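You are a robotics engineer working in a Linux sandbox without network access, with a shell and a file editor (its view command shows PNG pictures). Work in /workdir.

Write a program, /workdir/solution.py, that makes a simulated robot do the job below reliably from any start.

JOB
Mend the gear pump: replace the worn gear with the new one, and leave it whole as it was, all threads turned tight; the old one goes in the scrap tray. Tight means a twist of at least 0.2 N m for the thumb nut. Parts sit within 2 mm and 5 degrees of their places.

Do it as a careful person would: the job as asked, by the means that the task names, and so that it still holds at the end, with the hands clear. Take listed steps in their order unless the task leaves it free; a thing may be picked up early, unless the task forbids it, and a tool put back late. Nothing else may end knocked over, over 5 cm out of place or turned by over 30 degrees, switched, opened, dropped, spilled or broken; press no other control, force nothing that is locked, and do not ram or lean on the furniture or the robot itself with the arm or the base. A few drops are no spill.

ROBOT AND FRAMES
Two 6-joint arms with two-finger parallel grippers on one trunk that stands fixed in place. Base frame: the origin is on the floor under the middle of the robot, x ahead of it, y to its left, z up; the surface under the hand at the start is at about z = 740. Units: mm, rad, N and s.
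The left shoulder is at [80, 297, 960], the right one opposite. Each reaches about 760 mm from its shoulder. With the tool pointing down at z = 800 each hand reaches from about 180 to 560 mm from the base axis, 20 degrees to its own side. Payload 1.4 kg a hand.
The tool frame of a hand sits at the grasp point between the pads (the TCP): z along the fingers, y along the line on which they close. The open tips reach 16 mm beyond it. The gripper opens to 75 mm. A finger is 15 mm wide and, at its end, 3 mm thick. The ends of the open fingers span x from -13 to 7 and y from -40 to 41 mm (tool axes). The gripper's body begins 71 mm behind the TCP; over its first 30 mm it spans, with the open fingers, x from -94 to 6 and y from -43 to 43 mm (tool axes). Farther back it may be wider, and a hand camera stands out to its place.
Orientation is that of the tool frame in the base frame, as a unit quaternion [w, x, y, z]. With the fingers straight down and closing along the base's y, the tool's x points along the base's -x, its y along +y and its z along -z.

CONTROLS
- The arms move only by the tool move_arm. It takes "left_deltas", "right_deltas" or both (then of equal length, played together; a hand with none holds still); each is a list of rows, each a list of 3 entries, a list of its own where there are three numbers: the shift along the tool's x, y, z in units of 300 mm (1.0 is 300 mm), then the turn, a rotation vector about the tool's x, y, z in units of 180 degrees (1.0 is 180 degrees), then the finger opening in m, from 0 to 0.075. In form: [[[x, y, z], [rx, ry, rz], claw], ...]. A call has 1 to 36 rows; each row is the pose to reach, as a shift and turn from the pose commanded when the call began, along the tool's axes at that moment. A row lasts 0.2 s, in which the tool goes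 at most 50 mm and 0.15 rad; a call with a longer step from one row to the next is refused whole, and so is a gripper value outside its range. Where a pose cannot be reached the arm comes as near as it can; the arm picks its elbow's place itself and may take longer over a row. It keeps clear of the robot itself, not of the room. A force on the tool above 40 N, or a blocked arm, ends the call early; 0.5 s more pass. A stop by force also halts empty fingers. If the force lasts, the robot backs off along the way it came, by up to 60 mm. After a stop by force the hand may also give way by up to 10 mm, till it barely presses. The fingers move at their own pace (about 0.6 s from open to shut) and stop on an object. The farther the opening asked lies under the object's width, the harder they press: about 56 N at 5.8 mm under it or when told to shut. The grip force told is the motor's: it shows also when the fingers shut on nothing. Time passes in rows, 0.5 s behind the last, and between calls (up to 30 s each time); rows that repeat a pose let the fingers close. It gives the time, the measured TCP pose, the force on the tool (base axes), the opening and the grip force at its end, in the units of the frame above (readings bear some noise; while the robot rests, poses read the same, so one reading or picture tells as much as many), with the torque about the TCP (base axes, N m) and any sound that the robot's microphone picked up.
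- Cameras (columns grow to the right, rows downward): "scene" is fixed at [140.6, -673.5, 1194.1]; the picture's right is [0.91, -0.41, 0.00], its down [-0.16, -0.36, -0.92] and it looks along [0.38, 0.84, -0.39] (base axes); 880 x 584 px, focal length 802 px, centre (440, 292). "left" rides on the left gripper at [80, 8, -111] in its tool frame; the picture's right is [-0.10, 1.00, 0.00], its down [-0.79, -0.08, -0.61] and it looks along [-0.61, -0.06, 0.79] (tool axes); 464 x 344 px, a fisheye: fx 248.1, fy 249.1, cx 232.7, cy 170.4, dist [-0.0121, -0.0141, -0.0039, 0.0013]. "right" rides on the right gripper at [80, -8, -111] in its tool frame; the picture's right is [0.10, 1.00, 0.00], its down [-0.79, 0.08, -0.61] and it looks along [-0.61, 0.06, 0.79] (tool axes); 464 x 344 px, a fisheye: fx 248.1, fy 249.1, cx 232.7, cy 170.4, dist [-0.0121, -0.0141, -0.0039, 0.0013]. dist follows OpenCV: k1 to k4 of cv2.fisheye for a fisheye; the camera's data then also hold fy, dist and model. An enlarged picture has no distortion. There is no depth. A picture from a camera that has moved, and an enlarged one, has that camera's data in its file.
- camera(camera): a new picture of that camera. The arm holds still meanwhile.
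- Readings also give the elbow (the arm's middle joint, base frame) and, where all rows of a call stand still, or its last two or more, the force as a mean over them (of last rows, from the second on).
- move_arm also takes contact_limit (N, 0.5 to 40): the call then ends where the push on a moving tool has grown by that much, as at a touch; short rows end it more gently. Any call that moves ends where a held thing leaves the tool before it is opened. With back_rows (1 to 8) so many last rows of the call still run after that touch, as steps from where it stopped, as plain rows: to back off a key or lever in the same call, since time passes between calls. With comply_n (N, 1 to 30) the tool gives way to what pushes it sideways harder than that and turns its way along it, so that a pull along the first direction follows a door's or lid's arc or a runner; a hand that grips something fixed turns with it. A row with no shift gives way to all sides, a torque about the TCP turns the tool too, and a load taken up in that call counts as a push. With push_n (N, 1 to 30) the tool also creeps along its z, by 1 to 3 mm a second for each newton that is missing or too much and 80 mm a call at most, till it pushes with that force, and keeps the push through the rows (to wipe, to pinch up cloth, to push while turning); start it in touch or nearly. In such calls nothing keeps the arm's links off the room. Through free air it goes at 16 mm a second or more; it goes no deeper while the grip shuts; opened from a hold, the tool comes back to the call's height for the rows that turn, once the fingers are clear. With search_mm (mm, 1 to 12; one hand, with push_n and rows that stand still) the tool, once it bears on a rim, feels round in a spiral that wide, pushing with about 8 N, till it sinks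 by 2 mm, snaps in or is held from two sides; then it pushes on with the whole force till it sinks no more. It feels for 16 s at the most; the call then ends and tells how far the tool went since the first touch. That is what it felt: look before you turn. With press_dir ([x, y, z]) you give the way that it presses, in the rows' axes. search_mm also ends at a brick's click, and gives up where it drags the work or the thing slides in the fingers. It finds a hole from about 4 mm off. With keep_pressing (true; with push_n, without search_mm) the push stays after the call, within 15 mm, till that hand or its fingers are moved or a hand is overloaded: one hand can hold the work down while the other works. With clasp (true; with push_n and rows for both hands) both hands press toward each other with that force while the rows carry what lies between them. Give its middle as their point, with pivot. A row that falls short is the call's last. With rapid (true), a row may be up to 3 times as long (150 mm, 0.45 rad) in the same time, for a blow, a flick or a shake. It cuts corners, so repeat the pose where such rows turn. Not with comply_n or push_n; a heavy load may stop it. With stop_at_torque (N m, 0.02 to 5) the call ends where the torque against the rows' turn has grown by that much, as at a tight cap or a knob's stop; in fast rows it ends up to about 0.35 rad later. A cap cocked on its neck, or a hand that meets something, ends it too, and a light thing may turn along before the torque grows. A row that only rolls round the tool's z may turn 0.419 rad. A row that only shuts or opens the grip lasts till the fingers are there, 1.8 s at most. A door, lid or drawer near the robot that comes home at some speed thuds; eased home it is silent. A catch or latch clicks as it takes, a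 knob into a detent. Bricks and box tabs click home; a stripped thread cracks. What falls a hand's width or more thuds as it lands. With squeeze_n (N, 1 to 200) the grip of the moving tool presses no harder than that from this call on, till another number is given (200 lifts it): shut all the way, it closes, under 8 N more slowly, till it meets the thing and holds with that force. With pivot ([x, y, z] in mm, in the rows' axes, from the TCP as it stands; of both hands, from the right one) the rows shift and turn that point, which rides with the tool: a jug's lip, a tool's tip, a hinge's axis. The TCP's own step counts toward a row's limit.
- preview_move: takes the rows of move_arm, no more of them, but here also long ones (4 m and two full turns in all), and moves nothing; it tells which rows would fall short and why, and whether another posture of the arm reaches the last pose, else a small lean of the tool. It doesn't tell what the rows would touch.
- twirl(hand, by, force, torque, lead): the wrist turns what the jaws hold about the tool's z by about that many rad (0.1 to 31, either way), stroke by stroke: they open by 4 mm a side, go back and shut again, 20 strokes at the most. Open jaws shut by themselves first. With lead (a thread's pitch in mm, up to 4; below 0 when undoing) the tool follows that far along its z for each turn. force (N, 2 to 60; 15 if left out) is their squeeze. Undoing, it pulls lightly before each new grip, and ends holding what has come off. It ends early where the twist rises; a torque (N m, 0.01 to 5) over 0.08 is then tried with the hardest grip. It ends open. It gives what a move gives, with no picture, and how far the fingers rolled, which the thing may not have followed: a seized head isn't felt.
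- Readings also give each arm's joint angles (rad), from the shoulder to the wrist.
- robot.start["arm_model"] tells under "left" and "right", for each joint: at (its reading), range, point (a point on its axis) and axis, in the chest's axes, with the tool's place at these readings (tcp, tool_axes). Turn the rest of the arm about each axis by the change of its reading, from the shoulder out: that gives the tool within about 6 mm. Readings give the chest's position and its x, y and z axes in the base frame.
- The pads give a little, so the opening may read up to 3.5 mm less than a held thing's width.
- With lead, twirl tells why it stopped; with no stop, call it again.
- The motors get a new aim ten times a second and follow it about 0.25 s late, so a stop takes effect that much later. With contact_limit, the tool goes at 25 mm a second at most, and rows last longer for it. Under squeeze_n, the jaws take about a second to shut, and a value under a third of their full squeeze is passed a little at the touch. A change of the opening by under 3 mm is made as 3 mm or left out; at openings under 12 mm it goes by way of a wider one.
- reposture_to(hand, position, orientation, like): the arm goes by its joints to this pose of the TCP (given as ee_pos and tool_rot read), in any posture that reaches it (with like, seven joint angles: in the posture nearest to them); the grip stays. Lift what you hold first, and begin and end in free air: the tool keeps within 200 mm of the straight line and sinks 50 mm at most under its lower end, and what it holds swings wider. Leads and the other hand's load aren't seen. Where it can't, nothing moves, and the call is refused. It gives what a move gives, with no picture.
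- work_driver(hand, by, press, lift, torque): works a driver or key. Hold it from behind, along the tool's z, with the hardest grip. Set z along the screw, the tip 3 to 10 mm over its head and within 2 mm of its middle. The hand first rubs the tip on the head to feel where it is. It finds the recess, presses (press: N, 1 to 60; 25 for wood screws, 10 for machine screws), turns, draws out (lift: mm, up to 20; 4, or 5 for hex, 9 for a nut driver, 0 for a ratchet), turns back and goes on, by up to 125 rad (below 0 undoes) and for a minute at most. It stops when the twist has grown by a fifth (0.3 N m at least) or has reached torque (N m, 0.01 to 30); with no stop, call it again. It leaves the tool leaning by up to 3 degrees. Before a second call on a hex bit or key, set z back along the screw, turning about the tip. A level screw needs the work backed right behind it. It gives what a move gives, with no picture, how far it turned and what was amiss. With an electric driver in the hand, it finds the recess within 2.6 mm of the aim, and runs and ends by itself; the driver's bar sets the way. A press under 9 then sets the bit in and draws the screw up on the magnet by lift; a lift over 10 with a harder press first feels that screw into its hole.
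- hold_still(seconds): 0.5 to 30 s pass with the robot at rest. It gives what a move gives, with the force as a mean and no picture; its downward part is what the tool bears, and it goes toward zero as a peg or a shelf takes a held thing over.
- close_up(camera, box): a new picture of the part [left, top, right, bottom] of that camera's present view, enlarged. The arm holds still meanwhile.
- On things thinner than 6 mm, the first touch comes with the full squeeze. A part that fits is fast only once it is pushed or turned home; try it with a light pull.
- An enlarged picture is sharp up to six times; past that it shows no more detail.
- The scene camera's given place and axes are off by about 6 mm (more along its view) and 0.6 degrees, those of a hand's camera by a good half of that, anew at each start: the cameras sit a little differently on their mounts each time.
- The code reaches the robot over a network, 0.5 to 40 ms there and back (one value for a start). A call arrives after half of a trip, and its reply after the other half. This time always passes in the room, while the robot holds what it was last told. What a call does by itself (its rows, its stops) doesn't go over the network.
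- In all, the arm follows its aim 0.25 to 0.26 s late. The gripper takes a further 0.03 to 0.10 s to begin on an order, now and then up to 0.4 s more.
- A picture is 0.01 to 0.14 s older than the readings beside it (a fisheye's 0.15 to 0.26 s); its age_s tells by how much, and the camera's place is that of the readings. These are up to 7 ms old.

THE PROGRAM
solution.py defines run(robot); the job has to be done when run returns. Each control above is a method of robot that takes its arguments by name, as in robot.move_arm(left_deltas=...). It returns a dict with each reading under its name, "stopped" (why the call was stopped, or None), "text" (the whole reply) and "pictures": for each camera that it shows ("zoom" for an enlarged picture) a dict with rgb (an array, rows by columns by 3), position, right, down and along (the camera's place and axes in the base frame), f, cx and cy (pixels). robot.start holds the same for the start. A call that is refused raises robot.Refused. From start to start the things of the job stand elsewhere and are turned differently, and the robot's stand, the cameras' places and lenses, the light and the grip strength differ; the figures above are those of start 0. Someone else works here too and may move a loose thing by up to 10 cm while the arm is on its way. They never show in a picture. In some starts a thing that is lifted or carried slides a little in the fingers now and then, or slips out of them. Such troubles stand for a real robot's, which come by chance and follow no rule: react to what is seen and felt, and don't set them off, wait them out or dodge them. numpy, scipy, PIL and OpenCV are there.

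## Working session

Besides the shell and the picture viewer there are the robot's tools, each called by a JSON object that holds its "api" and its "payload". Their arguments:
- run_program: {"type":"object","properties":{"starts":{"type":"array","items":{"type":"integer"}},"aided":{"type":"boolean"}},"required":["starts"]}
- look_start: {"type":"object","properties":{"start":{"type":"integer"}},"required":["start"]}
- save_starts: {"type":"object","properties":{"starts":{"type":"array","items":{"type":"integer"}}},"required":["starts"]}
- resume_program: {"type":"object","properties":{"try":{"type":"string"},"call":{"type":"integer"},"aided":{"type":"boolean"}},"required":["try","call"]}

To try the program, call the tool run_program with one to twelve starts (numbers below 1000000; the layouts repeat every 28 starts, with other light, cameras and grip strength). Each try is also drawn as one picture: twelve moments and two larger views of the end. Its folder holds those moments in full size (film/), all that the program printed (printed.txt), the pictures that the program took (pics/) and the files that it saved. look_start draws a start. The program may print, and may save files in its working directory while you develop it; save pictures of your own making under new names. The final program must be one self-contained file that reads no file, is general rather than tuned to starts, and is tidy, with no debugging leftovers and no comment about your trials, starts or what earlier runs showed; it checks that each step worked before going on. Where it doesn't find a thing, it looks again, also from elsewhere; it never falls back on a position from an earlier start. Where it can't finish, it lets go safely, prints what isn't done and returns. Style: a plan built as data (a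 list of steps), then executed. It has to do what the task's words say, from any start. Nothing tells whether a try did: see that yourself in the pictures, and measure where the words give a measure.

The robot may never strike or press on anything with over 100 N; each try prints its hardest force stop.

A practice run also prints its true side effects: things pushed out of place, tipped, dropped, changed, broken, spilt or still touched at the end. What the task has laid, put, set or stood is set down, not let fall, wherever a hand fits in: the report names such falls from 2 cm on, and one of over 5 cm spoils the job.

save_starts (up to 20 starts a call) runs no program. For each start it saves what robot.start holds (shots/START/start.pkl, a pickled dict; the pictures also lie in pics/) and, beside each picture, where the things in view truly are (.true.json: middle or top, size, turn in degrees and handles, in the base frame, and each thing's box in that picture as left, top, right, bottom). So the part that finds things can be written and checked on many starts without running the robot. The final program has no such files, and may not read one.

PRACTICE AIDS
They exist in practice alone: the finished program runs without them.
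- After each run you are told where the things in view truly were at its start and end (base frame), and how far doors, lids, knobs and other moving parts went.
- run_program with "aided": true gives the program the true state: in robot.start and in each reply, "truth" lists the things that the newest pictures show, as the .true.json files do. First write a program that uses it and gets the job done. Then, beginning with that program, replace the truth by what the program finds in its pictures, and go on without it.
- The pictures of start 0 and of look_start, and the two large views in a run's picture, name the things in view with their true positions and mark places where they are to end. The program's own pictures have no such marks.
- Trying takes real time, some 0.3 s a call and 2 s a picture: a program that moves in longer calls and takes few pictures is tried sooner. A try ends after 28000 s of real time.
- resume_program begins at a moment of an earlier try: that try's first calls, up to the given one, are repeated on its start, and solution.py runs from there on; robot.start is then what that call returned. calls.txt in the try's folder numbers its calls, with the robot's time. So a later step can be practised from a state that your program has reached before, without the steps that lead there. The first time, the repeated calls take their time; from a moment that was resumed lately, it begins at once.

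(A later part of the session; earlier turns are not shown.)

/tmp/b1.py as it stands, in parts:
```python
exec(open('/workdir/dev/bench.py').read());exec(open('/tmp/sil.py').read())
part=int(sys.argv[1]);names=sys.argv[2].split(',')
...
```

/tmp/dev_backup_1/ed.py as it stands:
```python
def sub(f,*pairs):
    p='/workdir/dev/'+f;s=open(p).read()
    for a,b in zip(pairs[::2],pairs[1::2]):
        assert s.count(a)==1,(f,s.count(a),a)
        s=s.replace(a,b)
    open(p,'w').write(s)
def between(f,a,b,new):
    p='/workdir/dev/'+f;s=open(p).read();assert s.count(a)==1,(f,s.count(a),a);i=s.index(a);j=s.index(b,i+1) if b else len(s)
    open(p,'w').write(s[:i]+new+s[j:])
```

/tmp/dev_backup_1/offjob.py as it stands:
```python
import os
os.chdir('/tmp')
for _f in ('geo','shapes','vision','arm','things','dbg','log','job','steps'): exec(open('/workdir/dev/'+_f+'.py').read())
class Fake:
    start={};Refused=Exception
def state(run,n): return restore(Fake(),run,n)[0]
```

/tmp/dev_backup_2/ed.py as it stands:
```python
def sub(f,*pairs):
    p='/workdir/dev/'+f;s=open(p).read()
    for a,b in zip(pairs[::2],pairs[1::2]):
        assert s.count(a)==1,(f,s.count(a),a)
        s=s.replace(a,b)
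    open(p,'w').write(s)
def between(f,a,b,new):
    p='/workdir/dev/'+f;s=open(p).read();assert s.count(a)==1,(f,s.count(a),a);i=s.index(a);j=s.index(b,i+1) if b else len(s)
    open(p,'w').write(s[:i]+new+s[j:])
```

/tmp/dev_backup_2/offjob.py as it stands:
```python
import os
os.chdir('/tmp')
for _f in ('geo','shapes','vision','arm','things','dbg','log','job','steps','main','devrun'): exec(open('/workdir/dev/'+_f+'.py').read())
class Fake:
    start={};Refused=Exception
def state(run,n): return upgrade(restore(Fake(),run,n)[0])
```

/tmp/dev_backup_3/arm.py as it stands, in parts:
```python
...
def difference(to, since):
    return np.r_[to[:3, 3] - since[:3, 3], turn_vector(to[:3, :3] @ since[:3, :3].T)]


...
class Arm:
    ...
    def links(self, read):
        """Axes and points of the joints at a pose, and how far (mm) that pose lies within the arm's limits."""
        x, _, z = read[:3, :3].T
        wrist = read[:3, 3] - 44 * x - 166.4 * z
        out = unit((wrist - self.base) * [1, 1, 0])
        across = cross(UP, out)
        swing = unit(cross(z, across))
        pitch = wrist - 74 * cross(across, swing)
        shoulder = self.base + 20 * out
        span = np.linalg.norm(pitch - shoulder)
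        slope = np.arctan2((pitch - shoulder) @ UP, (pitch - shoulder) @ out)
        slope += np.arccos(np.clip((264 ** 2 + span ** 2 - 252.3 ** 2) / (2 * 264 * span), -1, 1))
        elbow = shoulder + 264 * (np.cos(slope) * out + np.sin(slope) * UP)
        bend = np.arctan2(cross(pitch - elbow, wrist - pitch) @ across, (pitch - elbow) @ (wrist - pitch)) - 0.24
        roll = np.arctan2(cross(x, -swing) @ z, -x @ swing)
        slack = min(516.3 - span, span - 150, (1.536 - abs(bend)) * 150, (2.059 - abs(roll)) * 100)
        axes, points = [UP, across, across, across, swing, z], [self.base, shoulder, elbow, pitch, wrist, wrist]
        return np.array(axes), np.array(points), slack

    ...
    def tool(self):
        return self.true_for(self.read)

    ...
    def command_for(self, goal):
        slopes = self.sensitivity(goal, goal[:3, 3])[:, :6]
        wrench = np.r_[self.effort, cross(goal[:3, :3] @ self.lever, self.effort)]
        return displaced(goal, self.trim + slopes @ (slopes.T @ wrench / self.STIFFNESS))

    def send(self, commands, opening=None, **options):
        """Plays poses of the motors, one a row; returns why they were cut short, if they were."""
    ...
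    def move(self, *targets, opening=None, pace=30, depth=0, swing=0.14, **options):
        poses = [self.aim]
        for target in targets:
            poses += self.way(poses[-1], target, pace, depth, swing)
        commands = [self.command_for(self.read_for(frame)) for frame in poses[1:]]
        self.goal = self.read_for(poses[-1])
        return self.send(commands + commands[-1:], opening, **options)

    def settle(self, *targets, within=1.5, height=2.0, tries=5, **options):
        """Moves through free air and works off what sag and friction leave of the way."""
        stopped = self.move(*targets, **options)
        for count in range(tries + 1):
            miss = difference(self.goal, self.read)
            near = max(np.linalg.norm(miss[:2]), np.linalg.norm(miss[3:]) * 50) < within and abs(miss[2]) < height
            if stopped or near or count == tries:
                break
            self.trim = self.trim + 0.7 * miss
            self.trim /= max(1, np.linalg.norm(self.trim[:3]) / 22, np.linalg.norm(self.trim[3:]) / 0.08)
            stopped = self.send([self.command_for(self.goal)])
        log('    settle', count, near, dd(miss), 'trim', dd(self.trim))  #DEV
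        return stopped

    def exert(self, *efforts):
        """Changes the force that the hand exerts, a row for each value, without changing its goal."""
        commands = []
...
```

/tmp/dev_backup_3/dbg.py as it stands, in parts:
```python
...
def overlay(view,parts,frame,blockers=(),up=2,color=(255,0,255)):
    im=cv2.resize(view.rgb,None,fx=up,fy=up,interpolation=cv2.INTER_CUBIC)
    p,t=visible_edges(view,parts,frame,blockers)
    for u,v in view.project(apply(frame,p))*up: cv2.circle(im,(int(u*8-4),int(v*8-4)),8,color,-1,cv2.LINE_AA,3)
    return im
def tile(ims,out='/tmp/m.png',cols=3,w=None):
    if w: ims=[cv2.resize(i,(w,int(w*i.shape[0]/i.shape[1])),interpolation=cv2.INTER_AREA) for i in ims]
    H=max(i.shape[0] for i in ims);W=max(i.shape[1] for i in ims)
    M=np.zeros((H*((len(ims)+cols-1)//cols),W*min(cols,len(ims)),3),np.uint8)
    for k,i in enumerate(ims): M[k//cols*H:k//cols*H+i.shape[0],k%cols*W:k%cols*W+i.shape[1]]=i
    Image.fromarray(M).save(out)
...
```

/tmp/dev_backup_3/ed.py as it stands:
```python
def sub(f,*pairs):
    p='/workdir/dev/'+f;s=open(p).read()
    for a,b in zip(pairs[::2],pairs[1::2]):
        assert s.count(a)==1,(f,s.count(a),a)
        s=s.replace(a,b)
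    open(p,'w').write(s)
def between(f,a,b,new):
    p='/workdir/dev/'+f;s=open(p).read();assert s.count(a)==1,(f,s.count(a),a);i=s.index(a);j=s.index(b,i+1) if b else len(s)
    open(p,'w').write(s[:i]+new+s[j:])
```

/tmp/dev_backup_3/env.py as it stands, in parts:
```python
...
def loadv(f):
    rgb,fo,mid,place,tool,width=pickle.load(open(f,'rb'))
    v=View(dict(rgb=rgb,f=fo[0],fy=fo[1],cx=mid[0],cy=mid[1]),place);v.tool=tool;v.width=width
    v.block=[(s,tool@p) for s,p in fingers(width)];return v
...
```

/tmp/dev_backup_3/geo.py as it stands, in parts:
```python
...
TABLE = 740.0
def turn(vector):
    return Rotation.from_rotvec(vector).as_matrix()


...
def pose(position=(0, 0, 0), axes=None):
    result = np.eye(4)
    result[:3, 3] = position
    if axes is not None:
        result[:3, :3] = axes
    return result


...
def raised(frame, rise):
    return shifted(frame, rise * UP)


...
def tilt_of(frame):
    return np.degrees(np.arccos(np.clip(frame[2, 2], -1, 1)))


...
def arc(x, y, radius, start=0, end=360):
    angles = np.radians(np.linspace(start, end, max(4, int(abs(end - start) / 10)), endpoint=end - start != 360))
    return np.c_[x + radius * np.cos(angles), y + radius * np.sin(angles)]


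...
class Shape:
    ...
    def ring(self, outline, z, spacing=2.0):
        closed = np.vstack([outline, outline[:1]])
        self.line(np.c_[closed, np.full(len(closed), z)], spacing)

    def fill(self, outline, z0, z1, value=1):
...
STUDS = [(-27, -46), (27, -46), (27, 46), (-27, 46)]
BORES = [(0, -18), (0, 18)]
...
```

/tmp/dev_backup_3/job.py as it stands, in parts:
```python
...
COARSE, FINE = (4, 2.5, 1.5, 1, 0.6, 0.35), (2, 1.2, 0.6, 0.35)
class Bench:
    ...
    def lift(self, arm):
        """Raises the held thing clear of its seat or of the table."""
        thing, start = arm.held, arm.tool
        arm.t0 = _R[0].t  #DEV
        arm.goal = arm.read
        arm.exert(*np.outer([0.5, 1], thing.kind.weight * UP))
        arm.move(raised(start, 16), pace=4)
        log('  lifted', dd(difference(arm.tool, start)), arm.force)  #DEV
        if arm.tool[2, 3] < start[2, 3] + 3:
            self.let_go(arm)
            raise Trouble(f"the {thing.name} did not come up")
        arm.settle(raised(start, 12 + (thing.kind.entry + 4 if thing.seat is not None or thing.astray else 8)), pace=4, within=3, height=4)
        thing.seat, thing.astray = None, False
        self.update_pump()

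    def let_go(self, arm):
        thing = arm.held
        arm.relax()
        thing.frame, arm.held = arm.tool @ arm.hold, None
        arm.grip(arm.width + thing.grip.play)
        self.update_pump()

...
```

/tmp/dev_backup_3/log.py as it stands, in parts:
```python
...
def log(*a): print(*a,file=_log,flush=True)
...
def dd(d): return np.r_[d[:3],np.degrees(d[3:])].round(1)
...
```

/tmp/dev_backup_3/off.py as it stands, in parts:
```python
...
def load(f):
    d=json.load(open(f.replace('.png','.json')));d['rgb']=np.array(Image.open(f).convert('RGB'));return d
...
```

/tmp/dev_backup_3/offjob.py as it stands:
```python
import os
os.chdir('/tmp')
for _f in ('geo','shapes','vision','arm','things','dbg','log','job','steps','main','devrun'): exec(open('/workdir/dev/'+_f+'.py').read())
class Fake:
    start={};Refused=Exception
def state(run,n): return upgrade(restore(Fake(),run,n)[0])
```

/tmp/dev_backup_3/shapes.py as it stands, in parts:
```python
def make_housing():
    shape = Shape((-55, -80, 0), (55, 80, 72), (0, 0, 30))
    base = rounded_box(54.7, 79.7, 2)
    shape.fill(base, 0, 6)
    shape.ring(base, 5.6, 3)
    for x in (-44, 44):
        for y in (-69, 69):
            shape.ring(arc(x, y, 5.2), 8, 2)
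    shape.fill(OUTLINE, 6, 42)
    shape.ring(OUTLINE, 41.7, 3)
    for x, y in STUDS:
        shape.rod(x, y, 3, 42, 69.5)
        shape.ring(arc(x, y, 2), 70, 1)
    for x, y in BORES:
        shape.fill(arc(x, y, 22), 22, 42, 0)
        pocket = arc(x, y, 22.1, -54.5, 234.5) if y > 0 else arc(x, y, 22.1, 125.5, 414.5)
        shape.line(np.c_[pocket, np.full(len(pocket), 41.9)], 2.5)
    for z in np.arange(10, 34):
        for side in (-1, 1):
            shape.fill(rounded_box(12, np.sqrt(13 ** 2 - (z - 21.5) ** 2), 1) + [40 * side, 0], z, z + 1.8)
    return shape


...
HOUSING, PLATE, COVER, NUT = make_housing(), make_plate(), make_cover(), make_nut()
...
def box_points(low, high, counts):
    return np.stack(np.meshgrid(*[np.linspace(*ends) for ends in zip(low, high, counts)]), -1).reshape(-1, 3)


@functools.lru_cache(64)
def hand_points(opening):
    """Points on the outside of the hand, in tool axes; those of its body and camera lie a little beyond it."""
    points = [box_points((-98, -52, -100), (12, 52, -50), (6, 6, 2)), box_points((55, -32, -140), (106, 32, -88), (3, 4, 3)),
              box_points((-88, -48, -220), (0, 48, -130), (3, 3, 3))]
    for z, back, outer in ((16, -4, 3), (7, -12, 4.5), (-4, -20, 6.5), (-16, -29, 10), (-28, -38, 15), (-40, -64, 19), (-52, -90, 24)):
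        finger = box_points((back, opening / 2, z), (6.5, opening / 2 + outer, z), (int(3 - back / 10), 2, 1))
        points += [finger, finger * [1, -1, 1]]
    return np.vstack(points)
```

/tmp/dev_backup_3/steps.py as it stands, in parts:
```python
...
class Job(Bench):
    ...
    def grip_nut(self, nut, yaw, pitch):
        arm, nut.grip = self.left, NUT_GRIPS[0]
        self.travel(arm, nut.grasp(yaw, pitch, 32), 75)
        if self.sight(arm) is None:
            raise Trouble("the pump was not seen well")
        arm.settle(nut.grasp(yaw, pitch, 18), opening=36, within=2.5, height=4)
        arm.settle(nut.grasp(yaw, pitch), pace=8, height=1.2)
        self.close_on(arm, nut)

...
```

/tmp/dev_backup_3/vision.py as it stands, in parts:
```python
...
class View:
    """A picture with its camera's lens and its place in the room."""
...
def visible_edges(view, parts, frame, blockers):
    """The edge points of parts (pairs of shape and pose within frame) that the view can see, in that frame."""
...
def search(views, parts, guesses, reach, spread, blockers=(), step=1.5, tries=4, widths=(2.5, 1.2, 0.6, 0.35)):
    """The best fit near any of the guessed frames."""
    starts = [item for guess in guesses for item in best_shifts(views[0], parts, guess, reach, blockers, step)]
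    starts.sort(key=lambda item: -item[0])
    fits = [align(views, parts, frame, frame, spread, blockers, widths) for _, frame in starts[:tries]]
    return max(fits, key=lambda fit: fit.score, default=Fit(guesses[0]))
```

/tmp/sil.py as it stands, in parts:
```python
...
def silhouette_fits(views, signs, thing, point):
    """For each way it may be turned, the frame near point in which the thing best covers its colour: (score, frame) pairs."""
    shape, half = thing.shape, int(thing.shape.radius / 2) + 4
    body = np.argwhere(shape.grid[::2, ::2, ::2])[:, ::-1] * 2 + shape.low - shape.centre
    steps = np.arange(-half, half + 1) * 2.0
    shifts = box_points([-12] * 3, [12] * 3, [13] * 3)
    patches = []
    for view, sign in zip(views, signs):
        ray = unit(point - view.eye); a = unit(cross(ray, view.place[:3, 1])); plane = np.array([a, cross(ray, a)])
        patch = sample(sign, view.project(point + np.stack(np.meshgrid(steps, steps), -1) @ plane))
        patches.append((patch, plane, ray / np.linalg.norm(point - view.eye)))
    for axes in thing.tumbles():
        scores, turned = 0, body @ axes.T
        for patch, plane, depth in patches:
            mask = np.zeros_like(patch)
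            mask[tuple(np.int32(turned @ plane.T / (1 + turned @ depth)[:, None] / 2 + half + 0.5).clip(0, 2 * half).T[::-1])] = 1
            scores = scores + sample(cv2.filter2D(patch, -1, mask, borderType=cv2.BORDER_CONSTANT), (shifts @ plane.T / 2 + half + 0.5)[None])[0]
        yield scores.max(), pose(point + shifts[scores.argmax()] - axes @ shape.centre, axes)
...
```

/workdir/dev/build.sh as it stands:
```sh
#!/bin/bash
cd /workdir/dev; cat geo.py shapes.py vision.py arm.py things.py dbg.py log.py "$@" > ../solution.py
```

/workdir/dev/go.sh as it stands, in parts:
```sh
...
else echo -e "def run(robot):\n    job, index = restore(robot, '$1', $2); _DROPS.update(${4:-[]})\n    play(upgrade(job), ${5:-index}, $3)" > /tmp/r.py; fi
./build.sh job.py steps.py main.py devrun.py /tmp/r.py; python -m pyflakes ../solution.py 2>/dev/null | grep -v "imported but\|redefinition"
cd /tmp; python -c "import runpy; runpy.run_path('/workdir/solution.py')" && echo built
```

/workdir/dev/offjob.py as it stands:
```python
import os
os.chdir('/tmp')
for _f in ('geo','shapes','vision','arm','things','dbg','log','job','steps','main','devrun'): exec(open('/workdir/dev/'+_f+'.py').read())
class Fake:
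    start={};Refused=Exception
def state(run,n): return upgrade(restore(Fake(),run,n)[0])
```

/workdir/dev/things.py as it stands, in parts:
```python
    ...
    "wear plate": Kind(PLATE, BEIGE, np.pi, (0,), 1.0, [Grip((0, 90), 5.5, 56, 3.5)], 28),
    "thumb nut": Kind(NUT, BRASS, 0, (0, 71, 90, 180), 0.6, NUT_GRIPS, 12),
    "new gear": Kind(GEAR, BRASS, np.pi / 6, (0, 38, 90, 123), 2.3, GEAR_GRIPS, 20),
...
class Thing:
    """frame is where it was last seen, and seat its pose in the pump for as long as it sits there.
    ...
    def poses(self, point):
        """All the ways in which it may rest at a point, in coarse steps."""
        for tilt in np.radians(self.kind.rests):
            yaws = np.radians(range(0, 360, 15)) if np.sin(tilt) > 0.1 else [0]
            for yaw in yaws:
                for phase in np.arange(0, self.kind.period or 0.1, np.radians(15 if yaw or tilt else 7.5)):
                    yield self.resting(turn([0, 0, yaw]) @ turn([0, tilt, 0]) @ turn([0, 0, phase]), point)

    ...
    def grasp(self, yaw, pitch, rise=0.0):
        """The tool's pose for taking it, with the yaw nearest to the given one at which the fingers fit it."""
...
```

```bash
cd /workdir/dev; python - <<'E'
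s=open('/tmp/sil.py').read()
s=s.replace("""+ shape.low - shape.centre
""","""+ shape.low - shape.centre
    if thing.name=='new gear': body=body[np.abs(body[:,2]+3)<10.5]
""")
open('/tmp/sil.py','w').write(s)
E
export OMP_NUM_THREADS=1 OPENBLAS_NUM_THREADS=1; python /tmp/b1.py 0 "new gear,thumb nut" > /tmp/o0 2>&1 & python /tmp/b1.py 1 "new gear,thumb nut" > /tmp/o1 2>&1; wait; cat /tmp/o0 /tmp/o1 | sort -n | sed 's/thumb nut/nut/;s/_start/_/' ; cat > /tmp/v1.py <<'E'
import pickle,sys,numpy as np
exec(open('/workdir/dev/offjob.py').read())
A,B=(pickle.load(open(f'/tmp/ims{k}.pkl','rb')) for k in (0,1))
ims=[(A,B)[i%2][i//2] for i in map(int,sys.argv[1:])]
tile(ims,cols=3,w=500)
E
```

```text
0 030_100 113 nut 3 sil 447 k 1 0.53 col 1.00 rest True [356. 251. 745.] t179 0.9s 0.5s |  0.56 575 at [356.39 250.82 745.33] tilt 179
1 030_100 277 nut 3 sil 334 k 7 0.61 col 0.85 rest True [462. 316. 757.] t1 0.9s 0.5s |  0.62 533 at [462.05 315.96 756.73] tilt 1
2 030_101 171 nut 3 sil 336 k 3 0.54 col 0.83 rest True [505. 352. 744.] t177 0.9s 0.4s |  0.56 568 at [504.59 352.14 744.4 ] tilt 179
3 030_101 326 nut 3 sil 274 k 1 0.52 col 0.92 rest True [465. 272. 822.] t2 0.9s 0.5s |  0.53 545 at [464.94 272.05 821.83] tilt 2
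4 030_101 364 nut 3 sil 34 k 7 0.36 col 0.14 rest False [384. 343. 820.] t114 0.9s 0.2s |  0.33 577 at [446.1  214.8  774.11] tilt 90
5 030_102 257 nut no blob |  0.35 563 at [505.75 176.76 816.81] tilt 142
6 030_102 275 nut 1 sil 41 k 8 0.79 col 0.85 rest False [376. 211. 756.] t1 0.4s 0.1s |  0.66 541 at [505.84 177.33 815.74] tilt 2
7 030_102 309 nut 1 sil 36 k 1 0.71 col 0.84 rest False [378. 213. 748.] t119 0.4s 0.2s |  0.68 538 at [505.87 177.16 815.85] tilt 2
8 030_103 111 nut no blob |  0.52 508 at [407.69 328.79 815.6 ] tilt 2
9 030_103 145 nut no blob |  0.62 518 at [460.78 236.83 816.17] tilt 0
10 030_103 179 nut no blob |  0.66 538 at [460.36 236.44 816.12] tilt 0
11 030_103 334 nut 3 sil 74 k 3 0.50 col 0.72 rest True [437. 282. 830.] t2 0.9s 0.5s |  0.51 552 at [437.32 281.72 830.06] tilt 1
12 030_103 490 nut 3 sil 396 k 12 0.42 col 0.99 rest True [341. 318. 752.] t89 0.8s 0.4s |  0.38 549 at [340.46 317.23 751.9 ] tilt 92
13 030_104 300 nut 3 sil 347 k 2 0.61 col 0.85 rest True [519. 284. 822.] t0 0.9s 0.5s |  0.61 524 at [519.4  284.43 821.72] tilt 1
14 030_104 400 nut 3 sil 209 k 14 0.63 col 0.82 rest True [456. 313. 763.] t2 0.9s 0.4s |  0.67 438 at [456.63 313.4  762.71] tilt 2
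15 030_105 162 nut no blob |  0.38 458 at [526.43 178.64 812.42] tilt 144
16 030_106 297 nut no blob |  0.18 455 at [496.02 122.66 768.78] tilt 157
17 030_106 414 nut 3 sil 354 k 1 0.43 col 1.00 rest True [500. 292. 745.] t179 0.9s 0.3s |  0.49 460 at [508.36 183.4  815.25] tilt 4
18 030_106 457 nut 3 sil 41 k 3 0.28 col 0.80 rest True [501. 283. 753.] t106 0.9s 0.3s |  0.31 221 at [517.06 184.17 802.91] tilt 142
19 030_106 539 nut 3 sil 325 k 3 0.41 col 1.00 rest True [416. 185. 751.] t74 0.9s 0.3s |  0.40 514 at [415.45 185.36 750.93] tilt 73
20 030_107 144 nut 3 sil 375 k 4 0.39 col 0.99 rest True [318. 279. 751.] t71 0.8s 0.3s |  0.41 504 at [317.84 278.6  751.5 ] tilt 72
21 030_107 220 nut 3 sil 121 k 0 0.63 col 0.76 rest True [441. 185. 830.] t1 0.9s 0.5s |  0.63 547 at [441.32 184.87 830.1 ] tilt 1
22 030_107 318 nut 3 sil 358 k 2 0.57 col 0.94 rest True [418. 308. 752.] t73 0.8s 0.3s |  0.61 470 at [418.25 307.73 751.98] tilt 72
23 030_107 415 nut 3 sil 233 k 14 0.67 col 0.92 rest True [412. 229. 822.] t0 0.9s 0.4s |  0.70 530 at [411.52 229.18 821.65] tilt 1
24 032_108 140 nut no blob |  0.33 212 at [478.14 227.   801.3 ] tilt 45
25 032_108 162 nut no blob |  0.22 334 at [547.67 228.84 782.96] tilt 9
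26 032_108 300 nut 3 sil 249 k 0 0.58 col 0.83 rest True [487. 284. 745.] t179 0.8s 0.4s |  0.59 460 at [486.7  284.28 745.31] tilt 179
27 032_108 322 nut 3 sil 269 k 11 0.35 col 0.87 rest True [523. 317. 752.] t101 0.8s 0.4s |  0.66 594 at [530.59 319.48 745.42] tilt 179
28 032_109 160 nut 3 sil 174 k 6 0.56 col 0.90 rest True [515.  51. 757.] t45 0.8s 0.5s |  0.32 448 at [511.88  50.68 757.93] tilt 36
29 032_109 258 nut 3 sil 358 k 1 0.43 col 0.97 rest True [367.  19. 753.] t71 0.9s 0.3s |  0.00 0 at [502.76 132.45 785.  ] tilt 0
30 032_110 334 nut 3 sil 373 k 6 0.41 col 0.93 rest True [462. 311. 750.] t79 0.9s 0.4s |  0.42 619 at [462.35 311.39 750.05] tilt 79
31 032_112 223 nut 3 sil 266 k 2 0.62 col 0.83 rest True [411. 185. 822.] t1 0.9s 0.5s |  0.64 541 at [411.02 185.1  821.89] tilt 1
32 032_112 324 nut no blob |  0.36 621 at [394.12 220.26 775.54] tilt 90
33 032_112 723 new gear no blob |  0.22 1049 at [523.49 -84.41 757.01] tilt 50
34 032_112 789 new gear no blob |  0.39 1012 at [440.88 215.3  786.26] tilt 56
35 032_112 829 new gear no blob |  0.40 1004 at [441.12 216.57 785.36] tilt 58
36 032_113 137 nut 3 sil 300 k 3 0.65 col 0.98 rest True [520. 302. 759.] t71 0.9s 0.4s |  0.68 438 at [520.49 301.65 758.75] tilt 72
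37 032_113 299 nut no blob |  0.31 247 at [423.28 364.07 742.87] tilt 157
38 032_114 505 new gear 3 sil 434 k 3 0.33 col 0.68 rest True [532. 162. 785.] t57 2.4s 0.7s |  0.25 962 at [532.99 169.59 780.41] tilt 93
39 032_114 658 new gear 3 sil 454 k 1 0.35 col 0.71 rest True [532. 163. 785.] t58 2.4s 0.7s |  0.24 839 at [535.67 175.84 780.34] tilt 86
40 032_114 714 new gear 3 sil 469 k 1 0.33 col 0.68 rest True [532. 163. 785.] t58 2.4s 0.7s |  0.26 1120 at [513.3  158.73 786.82] tilt 114
41 032_116 464 nut 3 sil 259 k 1 0.42 col 0.79 rest True [440. 239. 752.] t80 0.8s 0.3s |  0.29 440 at [438.91 241.47 759.31] tilt 79
42 032_117 265 nut 3 sil 225 k 2 0.62 col 0.92 rest True [534. 149. 830.] t2 0.8s 0.5s |  0.33 575 at [538.64 148.73 826.37] tilt 141
43 032_117 380 nut 3 sil 228 k 3 0.66 col 0.87 rest True [534. 150. 830.] t1 0.9s 0.5s |  0.69 584 at [534.34 149.56 829.8 ] tilt 1
```

```bash
cd /workdir/dev; python /tmp/v1.py 4 5 8 15 16 18 24 27 28 32 37 38
```

```text
(no output)
```

View /tmp/m.png

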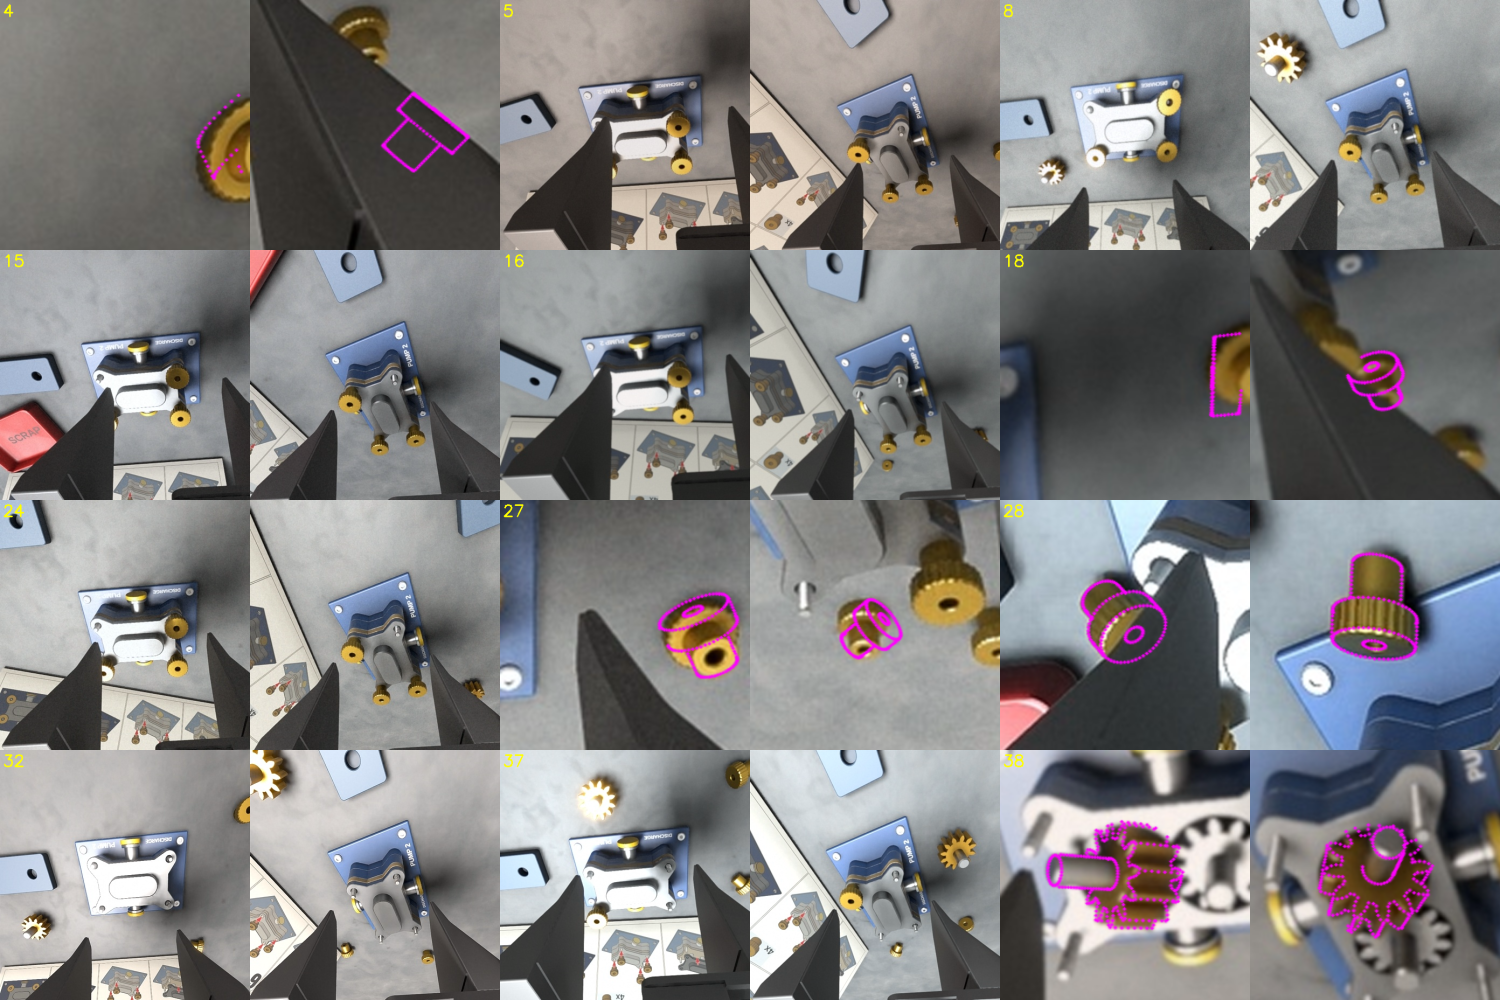

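```bash
cd /workdir/dev; python - <<'E'
from ed import *
# ---- simple fixes
sub('arm.py','(1.536 - abs(bend)) * 150','(1.45 - abs(bend + self.error[3])) * 150',
'''        stopped = self.move(*targets, **options)
        for count''','''        stopped, trim = self.move(*targets, **options), self.trim
        for count''',
'''        log('    settle', count, near, dd(miss), 'trim', dd(self.trim))  #DEV
''','''        log('    settle', count, near, dd(miss), 'trim', dd(self.trim))  #DEV
        if not stopped and not near and np.linalg.norm(miss[:3]) > 4.5:
            self.trim = trim
            stopped = self.send([self.command_for(self.goal)])
''')
sub('shapes.py','''    for z, back, outer in ((16, -4, 3), (7, -12, 4.5), (-4, -20, 6.5), (-16, -29, 10), (-28, -38, 15), (-40, -64, 19), (-52, -90, 24)):
''','''    for z in (16, 11.5, 7, 1.5, -4, -10, -16, -22, -28, -40, -52):
        back = np.interp(z, [-52, -28, -4, 7, 16], [-90, -38, -20, -12, -4])
        outer = np.interp(z, [-52, -28, -16, -4, 16], [24, 15, 10, 6.5, 3])
''',
'''    for x, y in STUDS:
        shape.fill(arc(x, y, 3.7), 0, 8, 0)
        shape.ring(arc(x, y, 3.9), 7.8, 1.2)
    return shape
''','''    for x, y in STUDS:
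        shape.fill(arc(x, y, 3.7), 0, 8, 0)
        for z in (0.2, 7.8):
            shape.ring(arc(x, y, 3.9), z, 1.2)
    for x, y in BORES:
        shape.fill(arc(x, y, 6.2), 0, 16, 0)
        shape.ring(arc(x, y, 6.3), 0.2, 1.2)
    return shape
''',
'''@functools.lru_cache(64)
''','''PORT_CAPS = [box_points((47 * side, -13, 8), (53 * side, 13, 35), (2, 2, 2)) for side in (-1, 1)]


@functools.lru_cache(64)
''')
sub('steps.py','''        arm.settle(nut.grasp(yaw, pitch, 18), opening=36, within=2.5, height=4)
        arm.settle(nut.grasp(yaw, pitch), pace=8, height=1.2)
''','''        arm.settle(nut.grasp(yaw, pitch, 20), opening=48, within=3, height=4)
        arm.settle(nut.grasp(yaw, pitch, 8), pace=8, within=2.5, height=3)
        arm.settle(nut.grasp(yaw, pitch), opening=36, pace=4, height=1.2)
''')
sub('job.py','''        arm.move(raised(start, 16), pace=4)
        log('  lifted', dd(difference(arm.tool, start)), arm.force)  #DEV
        if arm.tool[2, 3] < start[2, 3] + 3:
            self.let_go(arm)
''','''        for rise in (16, 24, 32):
            arm.move(raised(start, rise), pace=4)
            log('  lifted', dd(difference(arm.tool, start)), arm.force)  #DEV
            if arm.tool[2, 3] > start[2, 3] + 5:
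                break
        else:
            self.let_go(arm)
''')
E
python - <<'E'
exec(open('/workdir/dev/offjob.py').read())
from scipy.spatial import cKDTree
# which cover edges are seen from above / below
for eye in ([60,20,200],[60,20,-200]):
    v=View(dict(rgb=np.zeros((464,464,3),np.uint8),f=400,cx=232,cy=232),pose(eye,np.diag([1,-1,-1.]) if eye[2]>0 else np.eye(3)))
    p,_=visible_edges(v,[(COVER,pose())],pose(),())
    print(eye,len(p),np.unique(p[:,2].round(1),return_counts=True))
E
```

```text
[60, 20, 200] 421 (array([ 0.2,  0.3,  7.7,  7.8,  8.1, 21.7]), array([ 35,  47, 148,  80,  36,  75]))
[60, 20, -200] 354 (array([0.2, 0.3, 7.7, 7.8]), array([144, 123,  54,  33]))
```

```bash
cd /workdir/dev; python - <<'E'
from ed import *
sub('shapes.py','''        for z in (0.2, 7.8):
            shape.ring(arc(x, y, 3.9), z, 1.2)
''','''        shape.ring(arc(x, y, 3.9), 7.8, 1.2)
''')
E
cat > /tmp/t3.py <<'E'
exec(open('/workdir/dev/bench.py').read())
FLIP=pose([0,0,8],turn([0,np.pi,0]));ims=[]
for f in sorted(glob.glob('/workdir/runs/032_start117/o/*_cover.pkl'))[1:5]+sorted(glob.glob('/workdir/runs/032_start11[013]/o/*_cover.pkl')):
    v,fr,parts,bl=loadv(f);t=Thing('cover');out=[]
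    for rests in ((0,),(180,)):
        t.kind=t.kind._replace(rests=rests)
        fit=search([v],parts,list(t.poses([*fr[:2,3],TABLE])),25,(10,10,3,1.5,1.5,8),bl,25/14,6,COARSE)
        out.append(f'{fit.score:.2f} z{fit.frame[2,3]-740:.0f} t{tilt_of(fit.frame):.0f}')
    if len(ims)<3: ims.append(overlay(v,parts,fit.frame,bl,up=1))
    print(f[14:],out)
tile(ims)
E
python /tmp/t3.py
```

```text
032_start117/o/0498_cover.pkl ['0.61 z10 t1', '0.68 z18 t179']
032_start117/o/0740_cover.pkl ['0.50 z13 t1', '0.63 z21 t179']
032_start117/o/0743_cover.pkl ['0.46 z13 t0', '0.66 z22 t180']
032_start117/o/0753_cover.pkl ['0.38 z13 t2', '0.65 z22 t179']
032_start110/o/0398_cover.pkl ['0.63 z1 t2', '0.38 z14 t177']
032_start110/o/0881_cover.pkl ['0.61 z-0 t2', '0.35 z13 t178']
032_start110/o/0885_cover.pkl ['0.62 z-1 t1', '0.31 z13 t179']
032_start111/o/0301_cover.pkl ['0.64 z1 t3', '0.40 z14 t178']
032_start111/o/0533_cover.pkl ['0.66 z1 t2', '0.40 z13 t178']
032_start111/o/0536_cover.pkl ['0.67 z1 t2', '0.51 z9 t179']
032_start111/o/0553_cover.pkl ['0.11 z1 t1', '0.10 z23 t179']
032_start111/o/0554_cover.pkl ['0.13 z1 t1', '0.15 z20 t179']
032_start111/o/0555_cover.pkl ['0.25 z1 t4', '0.21 z22 t178']
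032_start111/o/0559_cover.pkl ['0.10 z1 t1', '0.17 z22 t179']
032_start111/o/0560_cover.pkl ['0.15 z-2 t2', '0.14 z22 t180']
032_start111/o/0561_cover.pkl ['0.18 z1 t1', '0.22 z23 t178']
032_start111/o/0565_cover.pkl ['0.21 z1 t3', '0.17 z21 t178']
032_start111/o/0566_cover.pkl ['0.13 z-1 t2', '0.14 z22 t179']
032_start111/o/0567_cover.pkl ['0.05 z0 t1', '0.05 z23 t180']
032_start111/o/0571_cover.pkl ['0.66 z1 t3', '0.34 z22 t177']
032_start111/o/0574_cover.pkl ['0.65 z1 t2', '0.36 z14 t178']
032_start111/o/0577_cover.pkl ['0.67 z1 t2', '0.43 z11 t180']
032_start113/o/0420_cover.pkl ['0.67 z-1 t1', '0.50 z7 t179']
032_start113/o/0703_cover.pkl ['0.60 z-0 t1', '0.47 z8 t180']
032_start113/o/0706_cover.pkl ['0.63 z-0 t1', '0.45 z8 t180']
```

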